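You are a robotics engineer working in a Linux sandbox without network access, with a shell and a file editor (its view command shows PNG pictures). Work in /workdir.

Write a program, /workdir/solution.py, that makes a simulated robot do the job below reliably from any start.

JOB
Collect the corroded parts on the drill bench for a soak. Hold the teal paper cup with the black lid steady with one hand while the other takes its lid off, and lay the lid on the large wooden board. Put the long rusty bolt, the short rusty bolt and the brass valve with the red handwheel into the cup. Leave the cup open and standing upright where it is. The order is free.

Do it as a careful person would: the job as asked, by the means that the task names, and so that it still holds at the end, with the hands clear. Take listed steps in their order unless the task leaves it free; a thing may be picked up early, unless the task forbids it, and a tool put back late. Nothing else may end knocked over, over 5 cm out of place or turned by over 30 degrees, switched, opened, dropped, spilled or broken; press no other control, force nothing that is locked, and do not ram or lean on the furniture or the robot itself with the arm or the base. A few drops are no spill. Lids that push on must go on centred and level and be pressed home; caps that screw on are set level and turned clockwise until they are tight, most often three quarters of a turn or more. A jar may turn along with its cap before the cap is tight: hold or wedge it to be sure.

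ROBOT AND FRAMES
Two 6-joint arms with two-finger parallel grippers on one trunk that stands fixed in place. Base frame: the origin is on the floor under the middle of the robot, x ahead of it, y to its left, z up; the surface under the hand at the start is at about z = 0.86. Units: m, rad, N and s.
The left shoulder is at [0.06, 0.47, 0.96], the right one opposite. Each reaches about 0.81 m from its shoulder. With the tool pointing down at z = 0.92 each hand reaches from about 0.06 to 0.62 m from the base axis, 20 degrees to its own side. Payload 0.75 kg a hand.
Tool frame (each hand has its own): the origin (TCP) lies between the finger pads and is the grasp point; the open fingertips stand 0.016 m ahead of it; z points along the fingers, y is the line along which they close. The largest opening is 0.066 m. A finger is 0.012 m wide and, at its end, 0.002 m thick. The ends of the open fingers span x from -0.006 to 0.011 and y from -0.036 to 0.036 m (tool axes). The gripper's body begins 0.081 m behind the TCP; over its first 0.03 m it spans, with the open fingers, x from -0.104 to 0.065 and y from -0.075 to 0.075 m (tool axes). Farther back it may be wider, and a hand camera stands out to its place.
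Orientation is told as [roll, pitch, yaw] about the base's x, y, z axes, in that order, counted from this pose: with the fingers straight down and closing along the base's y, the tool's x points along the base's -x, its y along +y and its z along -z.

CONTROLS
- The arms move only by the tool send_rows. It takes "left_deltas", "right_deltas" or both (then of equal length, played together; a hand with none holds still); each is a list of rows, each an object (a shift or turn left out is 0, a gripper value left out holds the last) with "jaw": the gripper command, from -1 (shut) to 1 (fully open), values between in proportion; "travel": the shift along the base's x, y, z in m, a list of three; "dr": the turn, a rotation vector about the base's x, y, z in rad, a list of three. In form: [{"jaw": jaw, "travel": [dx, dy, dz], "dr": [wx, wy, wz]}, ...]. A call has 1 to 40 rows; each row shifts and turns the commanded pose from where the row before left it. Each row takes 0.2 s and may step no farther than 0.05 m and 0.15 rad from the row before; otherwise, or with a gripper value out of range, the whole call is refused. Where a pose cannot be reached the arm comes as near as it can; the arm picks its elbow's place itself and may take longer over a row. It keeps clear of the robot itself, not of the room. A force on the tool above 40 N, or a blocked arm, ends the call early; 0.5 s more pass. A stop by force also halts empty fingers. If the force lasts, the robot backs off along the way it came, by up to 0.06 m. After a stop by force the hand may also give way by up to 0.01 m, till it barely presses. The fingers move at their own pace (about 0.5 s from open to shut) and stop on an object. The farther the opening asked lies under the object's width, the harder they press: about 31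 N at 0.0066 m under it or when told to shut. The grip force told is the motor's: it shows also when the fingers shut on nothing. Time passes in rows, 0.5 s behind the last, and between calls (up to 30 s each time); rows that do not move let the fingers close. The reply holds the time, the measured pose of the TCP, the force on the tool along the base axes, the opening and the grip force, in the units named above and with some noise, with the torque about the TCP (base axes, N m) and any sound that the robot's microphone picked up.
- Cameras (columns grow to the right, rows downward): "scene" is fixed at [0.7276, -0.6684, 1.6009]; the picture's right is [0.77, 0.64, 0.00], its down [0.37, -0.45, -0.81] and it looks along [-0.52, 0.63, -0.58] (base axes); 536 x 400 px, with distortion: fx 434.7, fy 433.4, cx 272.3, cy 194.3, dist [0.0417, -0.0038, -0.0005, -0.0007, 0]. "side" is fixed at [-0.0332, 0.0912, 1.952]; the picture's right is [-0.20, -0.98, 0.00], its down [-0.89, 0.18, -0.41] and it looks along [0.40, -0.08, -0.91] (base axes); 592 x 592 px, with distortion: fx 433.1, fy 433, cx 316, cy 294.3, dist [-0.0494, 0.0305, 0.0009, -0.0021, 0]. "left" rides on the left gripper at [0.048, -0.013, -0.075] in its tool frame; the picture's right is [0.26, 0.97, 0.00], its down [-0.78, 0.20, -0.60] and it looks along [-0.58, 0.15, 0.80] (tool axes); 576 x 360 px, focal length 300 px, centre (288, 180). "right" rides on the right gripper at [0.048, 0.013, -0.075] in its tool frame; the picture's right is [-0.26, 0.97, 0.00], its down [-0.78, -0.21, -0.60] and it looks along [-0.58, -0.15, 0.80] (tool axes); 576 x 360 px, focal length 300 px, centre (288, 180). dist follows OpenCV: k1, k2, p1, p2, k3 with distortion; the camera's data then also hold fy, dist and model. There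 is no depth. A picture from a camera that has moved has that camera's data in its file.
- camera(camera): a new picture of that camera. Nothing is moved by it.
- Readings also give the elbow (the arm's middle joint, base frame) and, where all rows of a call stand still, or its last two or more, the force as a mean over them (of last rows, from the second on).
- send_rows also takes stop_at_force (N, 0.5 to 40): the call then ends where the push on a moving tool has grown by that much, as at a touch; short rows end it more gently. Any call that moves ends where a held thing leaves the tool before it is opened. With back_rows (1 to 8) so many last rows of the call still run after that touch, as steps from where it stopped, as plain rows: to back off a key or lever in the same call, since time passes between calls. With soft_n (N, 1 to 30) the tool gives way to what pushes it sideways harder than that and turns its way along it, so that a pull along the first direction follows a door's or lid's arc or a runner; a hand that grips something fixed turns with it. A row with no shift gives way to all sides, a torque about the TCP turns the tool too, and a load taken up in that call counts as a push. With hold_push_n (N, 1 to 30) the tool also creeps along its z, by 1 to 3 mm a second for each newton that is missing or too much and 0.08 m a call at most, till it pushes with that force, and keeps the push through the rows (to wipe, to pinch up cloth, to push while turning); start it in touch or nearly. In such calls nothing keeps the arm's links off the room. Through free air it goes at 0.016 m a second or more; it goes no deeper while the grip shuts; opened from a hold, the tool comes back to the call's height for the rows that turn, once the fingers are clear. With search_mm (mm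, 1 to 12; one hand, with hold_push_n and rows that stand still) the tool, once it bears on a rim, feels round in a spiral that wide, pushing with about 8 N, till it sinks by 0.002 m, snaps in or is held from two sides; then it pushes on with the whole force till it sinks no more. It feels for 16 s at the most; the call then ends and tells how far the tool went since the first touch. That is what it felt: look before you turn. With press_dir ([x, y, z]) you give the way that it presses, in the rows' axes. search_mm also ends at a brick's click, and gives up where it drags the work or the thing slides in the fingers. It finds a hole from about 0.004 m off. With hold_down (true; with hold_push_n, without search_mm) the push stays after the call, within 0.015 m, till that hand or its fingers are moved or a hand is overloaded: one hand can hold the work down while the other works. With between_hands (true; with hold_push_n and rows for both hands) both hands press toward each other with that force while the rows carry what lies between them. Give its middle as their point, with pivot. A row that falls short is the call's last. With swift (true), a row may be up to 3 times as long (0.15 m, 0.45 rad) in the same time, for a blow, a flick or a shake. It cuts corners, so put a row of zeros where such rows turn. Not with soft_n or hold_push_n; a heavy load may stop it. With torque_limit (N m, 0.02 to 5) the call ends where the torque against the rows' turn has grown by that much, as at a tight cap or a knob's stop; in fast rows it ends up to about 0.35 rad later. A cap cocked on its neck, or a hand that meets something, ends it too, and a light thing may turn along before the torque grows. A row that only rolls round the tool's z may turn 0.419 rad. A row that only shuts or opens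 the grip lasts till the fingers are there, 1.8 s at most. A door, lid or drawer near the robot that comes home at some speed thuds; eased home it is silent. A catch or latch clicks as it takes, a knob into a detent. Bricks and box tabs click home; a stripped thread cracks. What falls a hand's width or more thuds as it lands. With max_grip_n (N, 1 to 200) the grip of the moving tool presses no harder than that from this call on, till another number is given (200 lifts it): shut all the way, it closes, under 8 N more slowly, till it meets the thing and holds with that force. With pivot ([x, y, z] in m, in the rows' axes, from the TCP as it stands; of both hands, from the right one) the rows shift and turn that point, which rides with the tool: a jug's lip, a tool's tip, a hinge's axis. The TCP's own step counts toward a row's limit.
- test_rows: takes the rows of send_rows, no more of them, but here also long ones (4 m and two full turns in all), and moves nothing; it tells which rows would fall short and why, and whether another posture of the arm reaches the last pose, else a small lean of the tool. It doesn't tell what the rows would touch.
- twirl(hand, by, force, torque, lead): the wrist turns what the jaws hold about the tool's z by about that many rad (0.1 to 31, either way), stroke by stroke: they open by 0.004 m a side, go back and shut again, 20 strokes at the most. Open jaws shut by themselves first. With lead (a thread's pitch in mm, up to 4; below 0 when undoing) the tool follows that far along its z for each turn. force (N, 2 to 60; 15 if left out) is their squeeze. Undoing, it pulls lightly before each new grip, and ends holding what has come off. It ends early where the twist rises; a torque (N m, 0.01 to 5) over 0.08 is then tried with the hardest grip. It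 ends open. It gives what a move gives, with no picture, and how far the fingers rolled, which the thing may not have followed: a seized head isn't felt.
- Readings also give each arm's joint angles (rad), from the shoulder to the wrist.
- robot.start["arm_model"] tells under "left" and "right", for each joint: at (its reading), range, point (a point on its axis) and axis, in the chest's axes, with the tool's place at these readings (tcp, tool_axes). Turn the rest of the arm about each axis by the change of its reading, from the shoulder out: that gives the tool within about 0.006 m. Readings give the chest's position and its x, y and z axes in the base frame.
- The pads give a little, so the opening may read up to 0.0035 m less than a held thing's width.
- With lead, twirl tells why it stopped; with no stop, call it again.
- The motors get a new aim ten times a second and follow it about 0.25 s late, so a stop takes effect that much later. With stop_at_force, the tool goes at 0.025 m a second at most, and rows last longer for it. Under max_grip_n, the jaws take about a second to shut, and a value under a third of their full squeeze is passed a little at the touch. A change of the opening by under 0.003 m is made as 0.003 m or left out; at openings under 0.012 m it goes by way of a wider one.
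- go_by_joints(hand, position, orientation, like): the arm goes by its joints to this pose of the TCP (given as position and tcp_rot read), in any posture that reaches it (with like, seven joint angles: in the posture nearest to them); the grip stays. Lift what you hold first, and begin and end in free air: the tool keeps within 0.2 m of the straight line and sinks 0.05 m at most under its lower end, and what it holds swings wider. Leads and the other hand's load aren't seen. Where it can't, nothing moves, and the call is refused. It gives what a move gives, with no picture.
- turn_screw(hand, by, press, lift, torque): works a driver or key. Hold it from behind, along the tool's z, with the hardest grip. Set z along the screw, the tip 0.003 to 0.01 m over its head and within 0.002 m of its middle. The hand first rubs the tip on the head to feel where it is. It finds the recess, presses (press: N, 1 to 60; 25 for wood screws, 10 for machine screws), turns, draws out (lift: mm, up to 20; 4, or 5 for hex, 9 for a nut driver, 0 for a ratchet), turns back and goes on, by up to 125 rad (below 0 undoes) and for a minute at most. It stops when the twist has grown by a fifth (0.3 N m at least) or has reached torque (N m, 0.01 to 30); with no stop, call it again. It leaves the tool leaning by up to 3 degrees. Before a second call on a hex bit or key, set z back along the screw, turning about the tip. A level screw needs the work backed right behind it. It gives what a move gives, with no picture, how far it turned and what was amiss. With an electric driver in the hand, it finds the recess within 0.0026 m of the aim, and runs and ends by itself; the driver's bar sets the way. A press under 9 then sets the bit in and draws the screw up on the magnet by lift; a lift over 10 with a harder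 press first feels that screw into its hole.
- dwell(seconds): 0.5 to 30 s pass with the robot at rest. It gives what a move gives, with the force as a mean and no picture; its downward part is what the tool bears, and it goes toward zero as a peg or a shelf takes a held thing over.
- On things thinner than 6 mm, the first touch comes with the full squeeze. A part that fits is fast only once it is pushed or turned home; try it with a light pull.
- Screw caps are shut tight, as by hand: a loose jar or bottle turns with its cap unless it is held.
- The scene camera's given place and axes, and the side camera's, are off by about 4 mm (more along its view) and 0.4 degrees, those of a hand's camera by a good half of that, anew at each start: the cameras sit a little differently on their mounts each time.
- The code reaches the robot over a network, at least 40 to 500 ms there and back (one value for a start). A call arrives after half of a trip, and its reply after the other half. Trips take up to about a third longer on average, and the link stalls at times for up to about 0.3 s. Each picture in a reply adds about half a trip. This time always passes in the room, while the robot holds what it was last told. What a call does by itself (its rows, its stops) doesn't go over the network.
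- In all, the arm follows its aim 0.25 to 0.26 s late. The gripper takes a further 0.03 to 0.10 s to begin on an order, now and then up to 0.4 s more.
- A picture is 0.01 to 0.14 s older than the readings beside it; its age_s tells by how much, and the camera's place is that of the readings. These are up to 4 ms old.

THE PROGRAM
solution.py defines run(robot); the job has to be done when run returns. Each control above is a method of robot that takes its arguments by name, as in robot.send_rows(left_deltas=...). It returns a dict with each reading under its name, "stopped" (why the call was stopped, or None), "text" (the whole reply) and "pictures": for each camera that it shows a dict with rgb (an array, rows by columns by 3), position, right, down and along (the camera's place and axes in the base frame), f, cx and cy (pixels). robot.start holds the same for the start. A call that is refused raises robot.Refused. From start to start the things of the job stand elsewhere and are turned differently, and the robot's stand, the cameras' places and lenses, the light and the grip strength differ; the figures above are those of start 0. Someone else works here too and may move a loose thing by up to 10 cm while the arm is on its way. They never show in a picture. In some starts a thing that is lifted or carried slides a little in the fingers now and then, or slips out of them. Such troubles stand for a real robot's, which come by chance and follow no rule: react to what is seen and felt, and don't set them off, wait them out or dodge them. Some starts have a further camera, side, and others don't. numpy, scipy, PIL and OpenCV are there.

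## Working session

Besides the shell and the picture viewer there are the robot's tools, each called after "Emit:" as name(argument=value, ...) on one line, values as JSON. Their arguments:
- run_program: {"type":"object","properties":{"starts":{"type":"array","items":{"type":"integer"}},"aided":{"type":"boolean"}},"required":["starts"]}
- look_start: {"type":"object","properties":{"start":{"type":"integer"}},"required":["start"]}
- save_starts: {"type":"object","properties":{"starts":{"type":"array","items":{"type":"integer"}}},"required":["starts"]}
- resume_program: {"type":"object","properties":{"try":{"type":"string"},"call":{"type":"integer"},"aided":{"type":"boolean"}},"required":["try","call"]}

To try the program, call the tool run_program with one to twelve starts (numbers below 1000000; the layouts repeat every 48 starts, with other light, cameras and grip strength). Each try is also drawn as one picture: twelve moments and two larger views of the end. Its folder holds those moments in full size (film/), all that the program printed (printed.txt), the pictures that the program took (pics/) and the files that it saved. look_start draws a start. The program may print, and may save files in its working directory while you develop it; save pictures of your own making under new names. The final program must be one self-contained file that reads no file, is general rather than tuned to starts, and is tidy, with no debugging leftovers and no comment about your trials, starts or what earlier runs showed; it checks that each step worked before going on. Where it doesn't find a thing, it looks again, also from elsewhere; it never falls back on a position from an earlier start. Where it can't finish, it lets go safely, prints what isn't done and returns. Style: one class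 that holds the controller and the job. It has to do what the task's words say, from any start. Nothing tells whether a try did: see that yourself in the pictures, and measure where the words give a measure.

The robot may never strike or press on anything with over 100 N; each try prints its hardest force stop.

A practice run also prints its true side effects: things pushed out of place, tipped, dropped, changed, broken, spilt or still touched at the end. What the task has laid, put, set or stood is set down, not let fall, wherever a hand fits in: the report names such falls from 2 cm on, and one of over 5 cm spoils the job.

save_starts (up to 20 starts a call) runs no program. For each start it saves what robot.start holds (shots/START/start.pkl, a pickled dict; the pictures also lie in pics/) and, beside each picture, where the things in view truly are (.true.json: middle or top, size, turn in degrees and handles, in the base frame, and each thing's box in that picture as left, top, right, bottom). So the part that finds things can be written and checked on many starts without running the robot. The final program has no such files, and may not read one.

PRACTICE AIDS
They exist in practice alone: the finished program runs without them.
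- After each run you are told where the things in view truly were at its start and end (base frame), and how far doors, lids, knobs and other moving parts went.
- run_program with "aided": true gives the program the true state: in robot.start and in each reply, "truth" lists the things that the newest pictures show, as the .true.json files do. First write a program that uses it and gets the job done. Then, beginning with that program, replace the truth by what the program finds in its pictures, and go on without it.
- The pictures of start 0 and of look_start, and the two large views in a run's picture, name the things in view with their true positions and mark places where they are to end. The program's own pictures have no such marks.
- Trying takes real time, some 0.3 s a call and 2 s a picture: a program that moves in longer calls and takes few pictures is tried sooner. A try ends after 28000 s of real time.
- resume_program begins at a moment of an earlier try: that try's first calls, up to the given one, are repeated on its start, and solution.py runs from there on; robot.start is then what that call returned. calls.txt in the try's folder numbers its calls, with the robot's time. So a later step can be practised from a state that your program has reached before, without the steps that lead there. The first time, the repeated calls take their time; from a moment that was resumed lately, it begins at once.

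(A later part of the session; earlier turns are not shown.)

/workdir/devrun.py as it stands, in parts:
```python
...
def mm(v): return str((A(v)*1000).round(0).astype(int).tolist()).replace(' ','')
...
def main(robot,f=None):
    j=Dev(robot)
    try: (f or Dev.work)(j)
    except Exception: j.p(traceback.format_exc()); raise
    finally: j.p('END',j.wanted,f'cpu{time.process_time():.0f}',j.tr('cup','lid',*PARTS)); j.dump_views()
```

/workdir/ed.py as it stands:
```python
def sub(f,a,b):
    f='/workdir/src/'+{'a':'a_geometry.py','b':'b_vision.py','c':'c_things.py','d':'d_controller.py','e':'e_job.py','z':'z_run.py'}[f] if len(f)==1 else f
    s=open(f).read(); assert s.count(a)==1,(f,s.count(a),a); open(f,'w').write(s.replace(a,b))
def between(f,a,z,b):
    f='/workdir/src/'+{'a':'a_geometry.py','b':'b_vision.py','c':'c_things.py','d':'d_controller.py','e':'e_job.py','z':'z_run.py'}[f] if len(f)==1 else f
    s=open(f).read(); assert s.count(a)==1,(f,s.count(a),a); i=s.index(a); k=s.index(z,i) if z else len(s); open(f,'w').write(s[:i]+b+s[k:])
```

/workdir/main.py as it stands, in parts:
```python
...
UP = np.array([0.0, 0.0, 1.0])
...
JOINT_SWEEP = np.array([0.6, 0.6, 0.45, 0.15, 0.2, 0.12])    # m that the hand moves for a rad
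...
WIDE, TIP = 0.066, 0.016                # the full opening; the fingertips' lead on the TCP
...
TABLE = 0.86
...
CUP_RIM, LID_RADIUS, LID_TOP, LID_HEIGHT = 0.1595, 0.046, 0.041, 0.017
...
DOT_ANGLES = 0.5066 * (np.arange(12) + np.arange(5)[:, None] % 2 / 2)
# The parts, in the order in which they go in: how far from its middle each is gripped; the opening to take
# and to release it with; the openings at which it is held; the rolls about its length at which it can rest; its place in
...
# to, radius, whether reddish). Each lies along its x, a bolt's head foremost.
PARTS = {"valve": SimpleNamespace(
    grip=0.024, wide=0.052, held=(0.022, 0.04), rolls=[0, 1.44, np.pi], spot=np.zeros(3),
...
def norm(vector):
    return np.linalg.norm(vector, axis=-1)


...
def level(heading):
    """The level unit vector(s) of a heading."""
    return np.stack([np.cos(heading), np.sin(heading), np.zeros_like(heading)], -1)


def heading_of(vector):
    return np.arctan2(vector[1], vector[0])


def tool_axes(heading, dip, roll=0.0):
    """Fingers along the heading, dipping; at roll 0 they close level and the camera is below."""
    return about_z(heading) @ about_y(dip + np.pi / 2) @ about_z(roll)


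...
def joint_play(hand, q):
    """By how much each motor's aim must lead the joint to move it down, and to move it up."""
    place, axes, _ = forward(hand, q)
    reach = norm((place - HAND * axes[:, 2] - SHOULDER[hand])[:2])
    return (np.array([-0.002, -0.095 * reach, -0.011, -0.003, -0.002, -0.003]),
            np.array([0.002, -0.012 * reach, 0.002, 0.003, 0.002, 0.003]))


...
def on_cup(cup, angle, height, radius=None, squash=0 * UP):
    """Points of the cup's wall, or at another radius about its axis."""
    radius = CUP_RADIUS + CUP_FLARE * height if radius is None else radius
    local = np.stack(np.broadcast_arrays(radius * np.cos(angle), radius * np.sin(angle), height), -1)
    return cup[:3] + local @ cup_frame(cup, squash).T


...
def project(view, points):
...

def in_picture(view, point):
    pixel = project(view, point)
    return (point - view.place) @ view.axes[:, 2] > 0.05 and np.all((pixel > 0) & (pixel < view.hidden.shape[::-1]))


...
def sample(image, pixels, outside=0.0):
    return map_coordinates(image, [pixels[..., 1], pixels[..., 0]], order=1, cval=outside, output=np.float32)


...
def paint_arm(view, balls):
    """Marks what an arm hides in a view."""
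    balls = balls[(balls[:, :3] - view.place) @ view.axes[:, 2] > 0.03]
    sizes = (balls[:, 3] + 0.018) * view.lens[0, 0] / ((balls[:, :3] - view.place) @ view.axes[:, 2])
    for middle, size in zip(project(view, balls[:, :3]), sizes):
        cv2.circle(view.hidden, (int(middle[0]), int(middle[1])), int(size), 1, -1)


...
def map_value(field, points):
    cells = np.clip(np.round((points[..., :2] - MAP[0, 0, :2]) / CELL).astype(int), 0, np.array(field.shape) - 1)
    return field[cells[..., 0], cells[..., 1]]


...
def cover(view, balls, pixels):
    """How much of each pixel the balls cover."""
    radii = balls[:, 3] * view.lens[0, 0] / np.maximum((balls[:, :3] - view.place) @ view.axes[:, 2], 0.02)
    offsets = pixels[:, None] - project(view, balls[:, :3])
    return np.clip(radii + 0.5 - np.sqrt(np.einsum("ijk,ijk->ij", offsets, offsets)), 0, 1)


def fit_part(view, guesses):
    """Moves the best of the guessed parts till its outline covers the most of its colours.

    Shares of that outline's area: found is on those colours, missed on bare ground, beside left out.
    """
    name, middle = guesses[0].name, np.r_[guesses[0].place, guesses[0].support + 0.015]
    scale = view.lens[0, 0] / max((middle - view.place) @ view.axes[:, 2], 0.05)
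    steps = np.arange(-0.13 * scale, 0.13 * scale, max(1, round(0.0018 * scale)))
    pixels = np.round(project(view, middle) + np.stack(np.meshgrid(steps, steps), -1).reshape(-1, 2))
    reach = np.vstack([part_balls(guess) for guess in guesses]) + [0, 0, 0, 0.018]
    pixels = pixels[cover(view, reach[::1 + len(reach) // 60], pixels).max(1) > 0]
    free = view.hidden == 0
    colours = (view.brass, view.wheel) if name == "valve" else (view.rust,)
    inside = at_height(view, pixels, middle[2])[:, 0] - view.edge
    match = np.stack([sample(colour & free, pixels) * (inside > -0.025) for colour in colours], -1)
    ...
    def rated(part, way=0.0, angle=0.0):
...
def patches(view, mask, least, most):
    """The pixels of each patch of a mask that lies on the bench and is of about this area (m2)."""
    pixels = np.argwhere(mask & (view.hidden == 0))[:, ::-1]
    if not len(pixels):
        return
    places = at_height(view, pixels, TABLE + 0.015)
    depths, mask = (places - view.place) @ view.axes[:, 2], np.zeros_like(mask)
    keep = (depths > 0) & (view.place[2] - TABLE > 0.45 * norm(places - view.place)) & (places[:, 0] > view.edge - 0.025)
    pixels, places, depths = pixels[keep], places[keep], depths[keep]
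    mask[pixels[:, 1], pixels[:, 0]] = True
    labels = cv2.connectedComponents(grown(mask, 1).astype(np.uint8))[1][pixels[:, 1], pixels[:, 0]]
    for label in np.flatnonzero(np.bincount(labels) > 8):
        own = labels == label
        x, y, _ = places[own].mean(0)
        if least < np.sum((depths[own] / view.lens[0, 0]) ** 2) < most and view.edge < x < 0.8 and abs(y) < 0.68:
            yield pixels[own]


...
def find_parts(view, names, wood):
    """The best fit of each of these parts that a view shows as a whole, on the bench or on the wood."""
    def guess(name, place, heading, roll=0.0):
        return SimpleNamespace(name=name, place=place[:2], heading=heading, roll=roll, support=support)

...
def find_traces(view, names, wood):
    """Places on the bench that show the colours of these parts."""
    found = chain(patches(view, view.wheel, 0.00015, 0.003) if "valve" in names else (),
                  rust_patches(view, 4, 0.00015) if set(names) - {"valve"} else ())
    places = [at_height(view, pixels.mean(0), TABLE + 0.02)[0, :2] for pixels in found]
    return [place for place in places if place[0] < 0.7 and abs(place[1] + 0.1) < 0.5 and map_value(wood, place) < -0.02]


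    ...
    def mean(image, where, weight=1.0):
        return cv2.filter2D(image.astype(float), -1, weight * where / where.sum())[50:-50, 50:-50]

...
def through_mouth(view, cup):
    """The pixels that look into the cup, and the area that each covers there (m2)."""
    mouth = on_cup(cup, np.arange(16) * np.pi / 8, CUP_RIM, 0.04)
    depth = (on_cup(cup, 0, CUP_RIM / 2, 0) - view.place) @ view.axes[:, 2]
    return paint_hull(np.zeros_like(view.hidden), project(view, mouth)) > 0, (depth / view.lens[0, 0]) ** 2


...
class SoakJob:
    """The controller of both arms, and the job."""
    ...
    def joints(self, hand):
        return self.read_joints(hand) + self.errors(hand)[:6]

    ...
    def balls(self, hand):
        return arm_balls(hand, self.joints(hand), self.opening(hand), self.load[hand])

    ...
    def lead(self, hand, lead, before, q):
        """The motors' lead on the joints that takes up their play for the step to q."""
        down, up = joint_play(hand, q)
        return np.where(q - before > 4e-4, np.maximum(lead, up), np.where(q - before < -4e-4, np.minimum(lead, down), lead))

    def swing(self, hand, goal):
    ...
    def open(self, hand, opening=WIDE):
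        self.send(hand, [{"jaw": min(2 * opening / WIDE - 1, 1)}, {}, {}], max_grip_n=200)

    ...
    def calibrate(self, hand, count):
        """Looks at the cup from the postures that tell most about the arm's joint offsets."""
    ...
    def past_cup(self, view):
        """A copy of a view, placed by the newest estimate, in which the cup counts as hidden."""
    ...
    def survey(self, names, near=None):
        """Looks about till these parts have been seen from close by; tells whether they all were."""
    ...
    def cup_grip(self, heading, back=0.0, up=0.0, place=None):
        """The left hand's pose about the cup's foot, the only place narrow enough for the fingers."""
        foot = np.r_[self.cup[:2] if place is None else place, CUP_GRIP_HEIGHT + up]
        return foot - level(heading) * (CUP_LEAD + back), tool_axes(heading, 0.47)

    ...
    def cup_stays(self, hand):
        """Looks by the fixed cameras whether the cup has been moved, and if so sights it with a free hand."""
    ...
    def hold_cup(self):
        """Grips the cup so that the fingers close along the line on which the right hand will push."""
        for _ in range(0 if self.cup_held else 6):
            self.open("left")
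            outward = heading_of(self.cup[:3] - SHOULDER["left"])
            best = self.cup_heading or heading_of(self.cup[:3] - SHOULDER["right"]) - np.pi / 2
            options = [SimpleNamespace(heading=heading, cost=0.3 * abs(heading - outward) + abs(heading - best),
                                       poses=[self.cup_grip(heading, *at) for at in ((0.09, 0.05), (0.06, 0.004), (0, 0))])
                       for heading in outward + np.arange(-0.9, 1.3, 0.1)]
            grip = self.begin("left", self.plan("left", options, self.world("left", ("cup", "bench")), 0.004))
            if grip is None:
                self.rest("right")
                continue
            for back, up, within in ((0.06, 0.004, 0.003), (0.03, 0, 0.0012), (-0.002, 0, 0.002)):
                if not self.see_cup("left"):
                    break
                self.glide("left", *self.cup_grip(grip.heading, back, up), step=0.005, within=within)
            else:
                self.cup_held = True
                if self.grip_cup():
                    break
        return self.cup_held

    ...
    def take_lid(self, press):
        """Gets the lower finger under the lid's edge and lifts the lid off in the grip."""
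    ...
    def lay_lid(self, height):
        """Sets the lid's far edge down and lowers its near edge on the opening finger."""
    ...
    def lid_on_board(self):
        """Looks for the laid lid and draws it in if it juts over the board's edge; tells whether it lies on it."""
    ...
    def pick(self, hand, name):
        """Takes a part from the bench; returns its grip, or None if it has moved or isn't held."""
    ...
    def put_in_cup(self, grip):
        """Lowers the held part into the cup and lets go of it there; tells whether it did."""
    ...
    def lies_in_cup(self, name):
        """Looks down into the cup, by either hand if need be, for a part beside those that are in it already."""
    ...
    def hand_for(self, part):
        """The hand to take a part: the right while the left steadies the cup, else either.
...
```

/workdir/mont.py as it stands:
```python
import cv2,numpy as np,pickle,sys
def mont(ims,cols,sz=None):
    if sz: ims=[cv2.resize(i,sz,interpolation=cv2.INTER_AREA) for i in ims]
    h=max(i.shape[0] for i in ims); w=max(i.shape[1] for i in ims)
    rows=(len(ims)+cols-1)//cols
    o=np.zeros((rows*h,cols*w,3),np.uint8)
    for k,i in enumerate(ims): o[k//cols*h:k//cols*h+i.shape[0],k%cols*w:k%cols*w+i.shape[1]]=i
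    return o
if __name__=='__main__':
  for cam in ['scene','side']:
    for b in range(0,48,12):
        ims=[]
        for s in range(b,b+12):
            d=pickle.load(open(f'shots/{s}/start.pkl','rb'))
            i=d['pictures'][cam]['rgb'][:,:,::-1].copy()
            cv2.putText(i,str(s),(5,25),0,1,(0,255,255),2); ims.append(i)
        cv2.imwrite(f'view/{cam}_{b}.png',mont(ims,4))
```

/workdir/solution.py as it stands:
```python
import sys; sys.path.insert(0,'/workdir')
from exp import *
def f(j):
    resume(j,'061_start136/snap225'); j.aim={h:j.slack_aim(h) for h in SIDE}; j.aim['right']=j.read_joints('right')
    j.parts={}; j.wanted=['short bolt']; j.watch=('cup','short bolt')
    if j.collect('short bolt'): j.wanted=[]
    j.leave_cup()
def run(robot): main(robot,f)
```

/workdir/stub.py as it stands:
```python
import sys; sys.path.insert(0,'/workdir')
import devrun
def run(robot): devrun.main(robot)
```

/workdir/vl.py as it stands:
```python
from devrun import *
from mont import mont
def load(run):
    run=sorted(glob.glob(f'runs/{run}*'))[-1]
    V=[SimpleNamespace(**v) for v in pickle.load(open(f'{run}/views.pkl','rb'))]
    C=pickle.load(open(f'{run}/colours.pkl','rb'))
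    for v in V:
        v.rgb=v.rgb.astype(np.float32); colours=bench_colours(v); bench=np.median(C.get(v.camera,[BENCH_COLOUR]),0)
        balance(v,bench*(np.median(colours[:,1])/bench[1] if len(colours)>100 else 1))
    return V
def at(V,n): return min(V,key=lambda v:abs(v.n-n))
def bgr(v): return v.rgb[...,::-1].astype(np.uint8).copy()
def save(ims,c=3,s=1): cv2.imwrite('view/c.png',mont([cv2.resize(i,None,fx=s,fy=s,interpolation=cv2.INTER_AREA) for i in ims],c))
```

```bash
cd /workdir && python -c "import devrun"; awk 'length>120 {print FILENAME":"FNR": "length": "$0}' src/*.py; python -m pyflakes main.py 2>&1 | head; cat ed.py; cat src/z_run.py
```

```text
src/a_geometry.py:77: 121: # and to release it with; the openings at which it is held; the rolls about its length at which it can rest; its place in
src/b_vision.py:6: 121:     lens = [[picture["f"], 0, picture["cx"] - 0.5], [0, picture.get("fy", picture["f"]), picture["cy"] - 0.5], [0, 0, 1]]
src/c_things.py:56: 123:     on_bench = ((ground - view.place) @ view.axes[:, 2] > 0) & np.all(np.abs(ground[:, :2] - [0.57, 0.5]) < [0.24, 0.6], 1)
src/c_things.py:86: 123:     ground = np.maximum(sample(view.bench | view.wood, pixels), inside < 0.015) * sample(free, pixels) * (1 - match.max(1))
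src/c_things.py:105: 122:                 best = max((rated(part, sign * way, sign * angle) for way, angle in moves for sign in (1, -1)), key=score)
src/c_things.py:157: 121:     keep = (depths > 0) & (view.place[2] - TABLE > 0.45 * norm(places - view.place)) & (places[:, 0] > view.edge - 0.025)
src/c_things.py:190: 123:             fits.append(fit_part(view, [guess(name, points.mean(0) + along * (end - sign * half), heading_of(along) + flip)
src/c_things.py:207: 121:     return [place for place in places if place[0] < 0.7 and abs(place[1] + 0.1) < 0.5 and map_value(wood, place) < -0.02]
src/d_controller.py:251: 124:         return np.where(q - before > 4e-4, np.maximum(lead, up), np.where(q - before < -4e-4, np.minimum(lead, down), lead))
src/d_controller.py:438: 121:                 options.append((norm((q - self.joints(hand)) * JOINT_SWEEP) + behind_cup + stale + 0.4 * (hand == "left")
src/e_job.py:47: 123:                                        poses=[self.cup_grip(heading, *at) for at in ((0.09, 0.05), (0.06, 0.004), (0, 0))])
src/e_job.py:149: 129:         options = [SimpleNamespace(heading=heading, roll=roll, cost=0.5 * abs(heading - outward) + abs(level(heading) @ holding))
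src/e_job.py:183: 123:         tips = [self.lid + 0.04 * UP, self.lid + 0.021 * UP, *np.linspace(self.lid, end, 7) + 0.015 * UP, end + 0.075 * UP]
src/e_job.py:187: 123:             options.append(SimpleNamespace(cost=abs(by) + 2 * dip, poses=[(tip - TIP * axes[:, 2], axes) for tip in tips]))
src/e_job.py:237: 122:             axes = max((tool_axes(heading, dip, roll) for roll in (np.pi / 2, -np.pi / 2)), key=lambda a: upper * a[2, 1])
src/e_job.py:326: 122:         for end, roll, tilt, lean in product((0, np.pi), (0, np.pi), (0, 0.25, 0.5, 0.75), (0, -0.17, 0.17, -0.35, 0.35)):
python3.13: No module named pyflakes
def sub(f,a,b):
    f='/workdir/src/'+{'a':'a_geometry.py','b':'b_vision.py','c':'c_things.py','d':'d_controller.py','e':'e_job.py','z':'z_run.py'}[f] if len(f)==1 else f
    s=open(f).read(); assert s.count(a)==1,(f,s.count(a),a); open(f,'w').write(s.replace(a,b))
def between(f,a,z,b):
    f='/workdir/src/'+{'a':'a_geometry.py','b':'b_vision.py','c':'c_things.py','d':'d_controller.py','e':'e_job.py','z':'z_run.py'}[f] if len(f)==1 else f
    s=open(f).read(); assert s.count(a)==1,(f,s.count(a),a); i=s.index(a); k=s.index(z,i) if z else len(s); open(f,'w').write(s[:i]+b+s[k:])


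def run(robot):
    SoakJob(robot).work()
```

```bash
cd /workdir && cat > p9.py <<'EOF'
from ed import *
between('a','# The parts, in the order in which','PARTS = {','''# The parts, in the order in which they go in. Each lies along its x, a bolt's head foremost.
#   grip: how far from its middle it is gripped       wide: the opening to take and to release it with
#   held: the openings at which it is held            rolls: the turns about its length at which it can rest
#   spot: its place in the cup, x toward the wheel    balls: its shape as (x, y, z, radius)
#   drums: its shape as (axis, from, to, radius, whether reddish)
''')
sub('b','''    lens = [[picture["f"], 0, picture["cx"] - 0.5], [0, picture.get("fy", picture["f"]), picture["cy"] - 0.5], [0, 0, 1]]
''','''    fx, fy = picture["f"], picture.get("fy", picture["f"])
    lens = [[fx, 0, picture["cx"] - 0.5], [0, fy, picture["cy"] - 0.5], [0, 0, 1]]
''')
sub('c','''    on_bench = ((ground - view.place) @ view.axes[:, 2] > 0) & np.all(np.abs(ground[:, :2] - [0.57, 0.5]) < [0.24, 0.6], 1)
''','''    on_bench = (depth_in(view, ground) > 0) & np.all(np.abs(ground[:, :2] - [0.57, 0.5]) < [0.24, 0.6], 1)
''')
sub('b','''def in_picture(view, point):
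    pixel = project(view, point)
    return (point - view.place) @ view.axes[:, 2] > 0.05 and''','''def depth_in(view, points):
    return (points - view.place) @ view.axes[:, 2]


def in_picture(view, point):
    pixel = project(view, point)
    return depth_in(view, point) > 0.05 and''')
sub('b','''balls[(balls[:, :3] - view.place) @ view.axes[:, 2] > 0.03]''','''balls[depth_in(view, balls[:, :3]) > 0.03]''')
sub('b','''view.lens[0, 0] / ((balls[:, :3] - view.place) @ view.axes[:, 2])''','''view.lens[0, 0] / depth_in(view, balls[:, :3])''')
sub('c','''np.maximum((balls[:, :3] - view.place) @ view.axes[:, 2], 0.02)''','''np.maximum(depth_in(view, balls[:, :3]), 0.02)''')
sub('c','''max((middle - view.place) @ view.axes[:, 2], 0.05)''','''max(depth_in(view, middle), 0.05)''')
sub('c','''depths, mask = (places - view.place) @ view.axes[:, 2], np.zeros_like(mask)
    keep = (depths > 0) & (view.place[2] - TABLE > 0.45 * norm(places - view.place)) & (places[:, 0] > view.edge - 0.025)
''','''depths, mask = depth_in(view, places), np.zeros_like(mask)
    steep = view.place[2] - TABLE > 0.45 * norm(places - view.place)
    keep = steep & (depths > 0) & (places[:, 0] > view.edge - 0.025)
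''')
sub('c','''depth = (on_cup(cup, 0, CUP_RIM / 2, 0) - view.place) @ view.axes[:, 2]''','''depth = depth_in(view, on_cup(cup, 0, CUP_RIM / 2, 0))''')
sub('c','''    ground = np.maximum(sample(view.bench | view.wood, pixels), inside < 0.015) * sample(free, pixels) * (1 - match.max(1))
''','''    ground = np.maximum(sample(view.bench | view.wood, pixels), inside < 0.015)
    ground *= sample(free, pixels) * (1 - match.max(1))
''')
sub('c','''                best = max((rated(part, sign * way, sign * angle) for way, angle in moves for sign in (1, -1)), key=score)
''','''                best = max((rated(part, sign * way, sign * by) for way, by in moves for sign in (1, -1)), key=score)
''')
sub('c','''            fits.append(fit_part(view, [guess(name, points.mean(0) + along * (end - sign * half), heading_of(along) + flip)
                                        for end, sign in ((first, -1), (last, 1)) for flip in (0, np.pi)]))
''','''            fits.append(fit_part(view, [guess(name, points.mean(0) + by * along, heading_of(along) + flip)
                                        for by in (first + half, last - half) for flip in (0, np.pi)]))
''')
sub('c','''    return [place for place in places if place[0] < 0.7 and abs(place[1] + 0.1) < 0.5 and map_value(wood, place) < -0.02]
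''','''    return [place for place in places
            if place[0] < 0.7 and abs(place[1] + 0.1) < 0.5 and map_value(wood, place) < -0.02]
''')
sub('d','''        down, up = joint_play(hand, q)
        return np.where(q - before > 4e-4, np.maximum(lead, up), np.where(q - before < -4e-4, np.minimum(lead, down), lead))
''','''        (down, up), step = joint_play(hand, q), q - before
        return np.select([step > 4e-4, step < -4e-4], [np.maximum(lead, up), np.minimum(lead, down)], lead)
''')
sub('d','''                options.append((norm((q - self.joints(hand)) * JOINT_SWEEP) + behind_cup + stale + 0.4 * (hand == "left")
                                + weight * norm((eye - target)[:2]) / distance, hand, q))
''','''                way, slant = norm((q - self.joints(hand)) * JOINT_SWEEP), norm((eye - target)[:2]) / distance
                options.append((way + behind_cup + stale + 0.4 * (hand == "left") + weight * slant, hand, q))
''')
sub('e','''            options = [SimpleNamespace(heading=heading, cost=0.3 * abs(heading - outward) + abs(heading - best),
                                       poses=[self.cup_grip(heading, *at) for at in ((0.09, 0.05), (0.06, 0.004), (0, 0))])
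''','''            stations = (0.09, 0.05), (0.06, 0.004), (0, 0)
            options = [SimpleNamespace(heading=heading, cost=0.3 * abs(heading - outward) + abs(heading - best),
                                       poses=[self.cup_grip(heading, *station) for station in stations])
''')
sub('e','''        options = [SimpleNamespace(heading=heading, roll=roll, cost=0.5 * abs(heading - outward) + abs(level(heading) @ holding))
                   for heading in outward + np.arange(-0.6, 0.61, 0.1) for roll in (np.pi / 2, -np.pi / 2)]
        for way in options:
''','''        options = [SimpleNamespace(heading=heading, roll=roll)
                   for heading in outward + np.arange(-0.6, 0.61, 0.1) for roll in (np.pi / 2, -np.pi / 2)]
        for way in options:
            way.cost = 0.5 * abs(way.heading - outward) + abs(level(way.heading) @ holding)
''')
sub('e','''        tips = [self.lid + 0.04 * UP, self.lid + 0.021 * UP, *np.linspace(self.lid, end, 7) + 0.015 * UP, end + 0.075 * UP]
''','''        stroke = np.linspace(self.lid, end, 7) + 0.015 * UP
        tips = [self.lid + 0.04 * UP, self.lid + 0.021 * UP, *stroke, end + 0.075 * UP]
''')
sub('e','''            options.append(SimpleNamespace(cost=abs(by) + 2 * dip, poses=[(tip - TIP * axes[:, 2], axes) for tip in tips]))
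''','''            poses = [(tip - TIP * axes[:, 2], axes) for tip in tips]
            options.append(SimpleNamespace(cost=abs(by) + 2 * dip, poses=poses))
''')
sub('e','''            axes = max((tool_axes(heading, dip, roll) for roll in (np.pi / 2, -np.pi / 2)), key=lambda a: upper * a[2, 1])
''','''            both = [tool_axes(heading, dip, roll) for roll in (np.pi / 2, -np.pi / 2)]
            axes = max(both, key=lambda axes: upper * axes[2, 1])
''')
sub('e','''        for end, roll, tilt, lean in product((0, np.pi), (0, np.pi), (0, 0.25, 0.5, 0.75), (0, -0.17, 0.17, -0.35, 0.35)):
''','''        tilts, leans = (0, 0.25, 0.5, 0.75), (0, -0.17, 0.17, -0.35, 0.35)
        for end, roll, tilt, lean in product((0, np.pi), (0, np.pi), tilts, leans):
''')
EOF
python p9.py && python -c "import devrun"; awk 'length>120 {print FILENAME":"FNR": "length}' src/*.py
python - <<'EOF'
import ast,re
src=open('/workdir/main.py').read(); t=ast.parse(src)
names=[n.name for n in ast.walk(t) if isinstance(n,ast.FunctionDef)]+[x.id for n in t.body if isinstance(n,ast.Assign) for k in n.targets for x in ast.walk(k) if isinstance(x,ast.Name)]+[a.asname or a.name for n in t.body if isinstance(n,(ast.Import,ast.ImportFrom)) for a in n.names]
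print([n for n in names if len(re.findall(r'\b'+n+r'\b',src))<2])
EOF
python - <<'EOF'
import sys; sys.path.insert(0,'/workdir')
import os; os.chdir('/workdir')
from vl import *
V=load('061_start136'); d=pickle.load(open('runs/061_start136/snap363.pkl','rb')); j=SoakJob.__new__(SoakJob); vars(j).update(d)
for n in (259,374,406,273,384,251):
    w=j.past_cup(at(V,n)); print(n,{k:mm(f.place) for k,f in find_parts(w,['short bolt'],j.wood).items()},[mm(p) for p in find_traces(w,{'short bolt'},j.wood)])
EOF
```

```text
['run', '__init__']
259 {'short bolt': '[425,14]'} ['[427,9]']
374 {'short bolt': '[423,14]'} ['[427,14]']
406 {'short bolt': '[423,14]'} ['[427,15]']
273 {} ['[420,7]']
384 {} []
251 {} []
```

```bash
cd /workdir && cp stub.py solution.py && cat > lg2.sh <<'EOF'
#!/bin/bash
# lg2.sh N: only the unusual lines of the last N logs
for r in $(ls -d runs/* | tail -$1); do echo "== $r $(tail -1 $r/printed.txt)"; grep -E "NOTE.*(stopped|thud|short|snap)|BACKED|ERROR|END|<pick.* None|<move_cup|SLID|<take_lid.*False|<draw_lid|<lay_lid.*False|<put_in_cup.*False|<lies_in_cup.*False|<survey.*False|<hold_cup.*False|<hand_for.*(None|left)|<calibrate.*False|<cup_stays.*False|<lid_on_board.*False" $r/log.txt | sed -E 's/  +/ /g; s/ from [0-9]+//; s/\{[^}]*\}//' | sed -E '/END/! s/ cup\[[^ ]*//' | cut -c1-${W:-175}; done
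EOF
chmod +x lg2.sh
```

```text
(no output)
```

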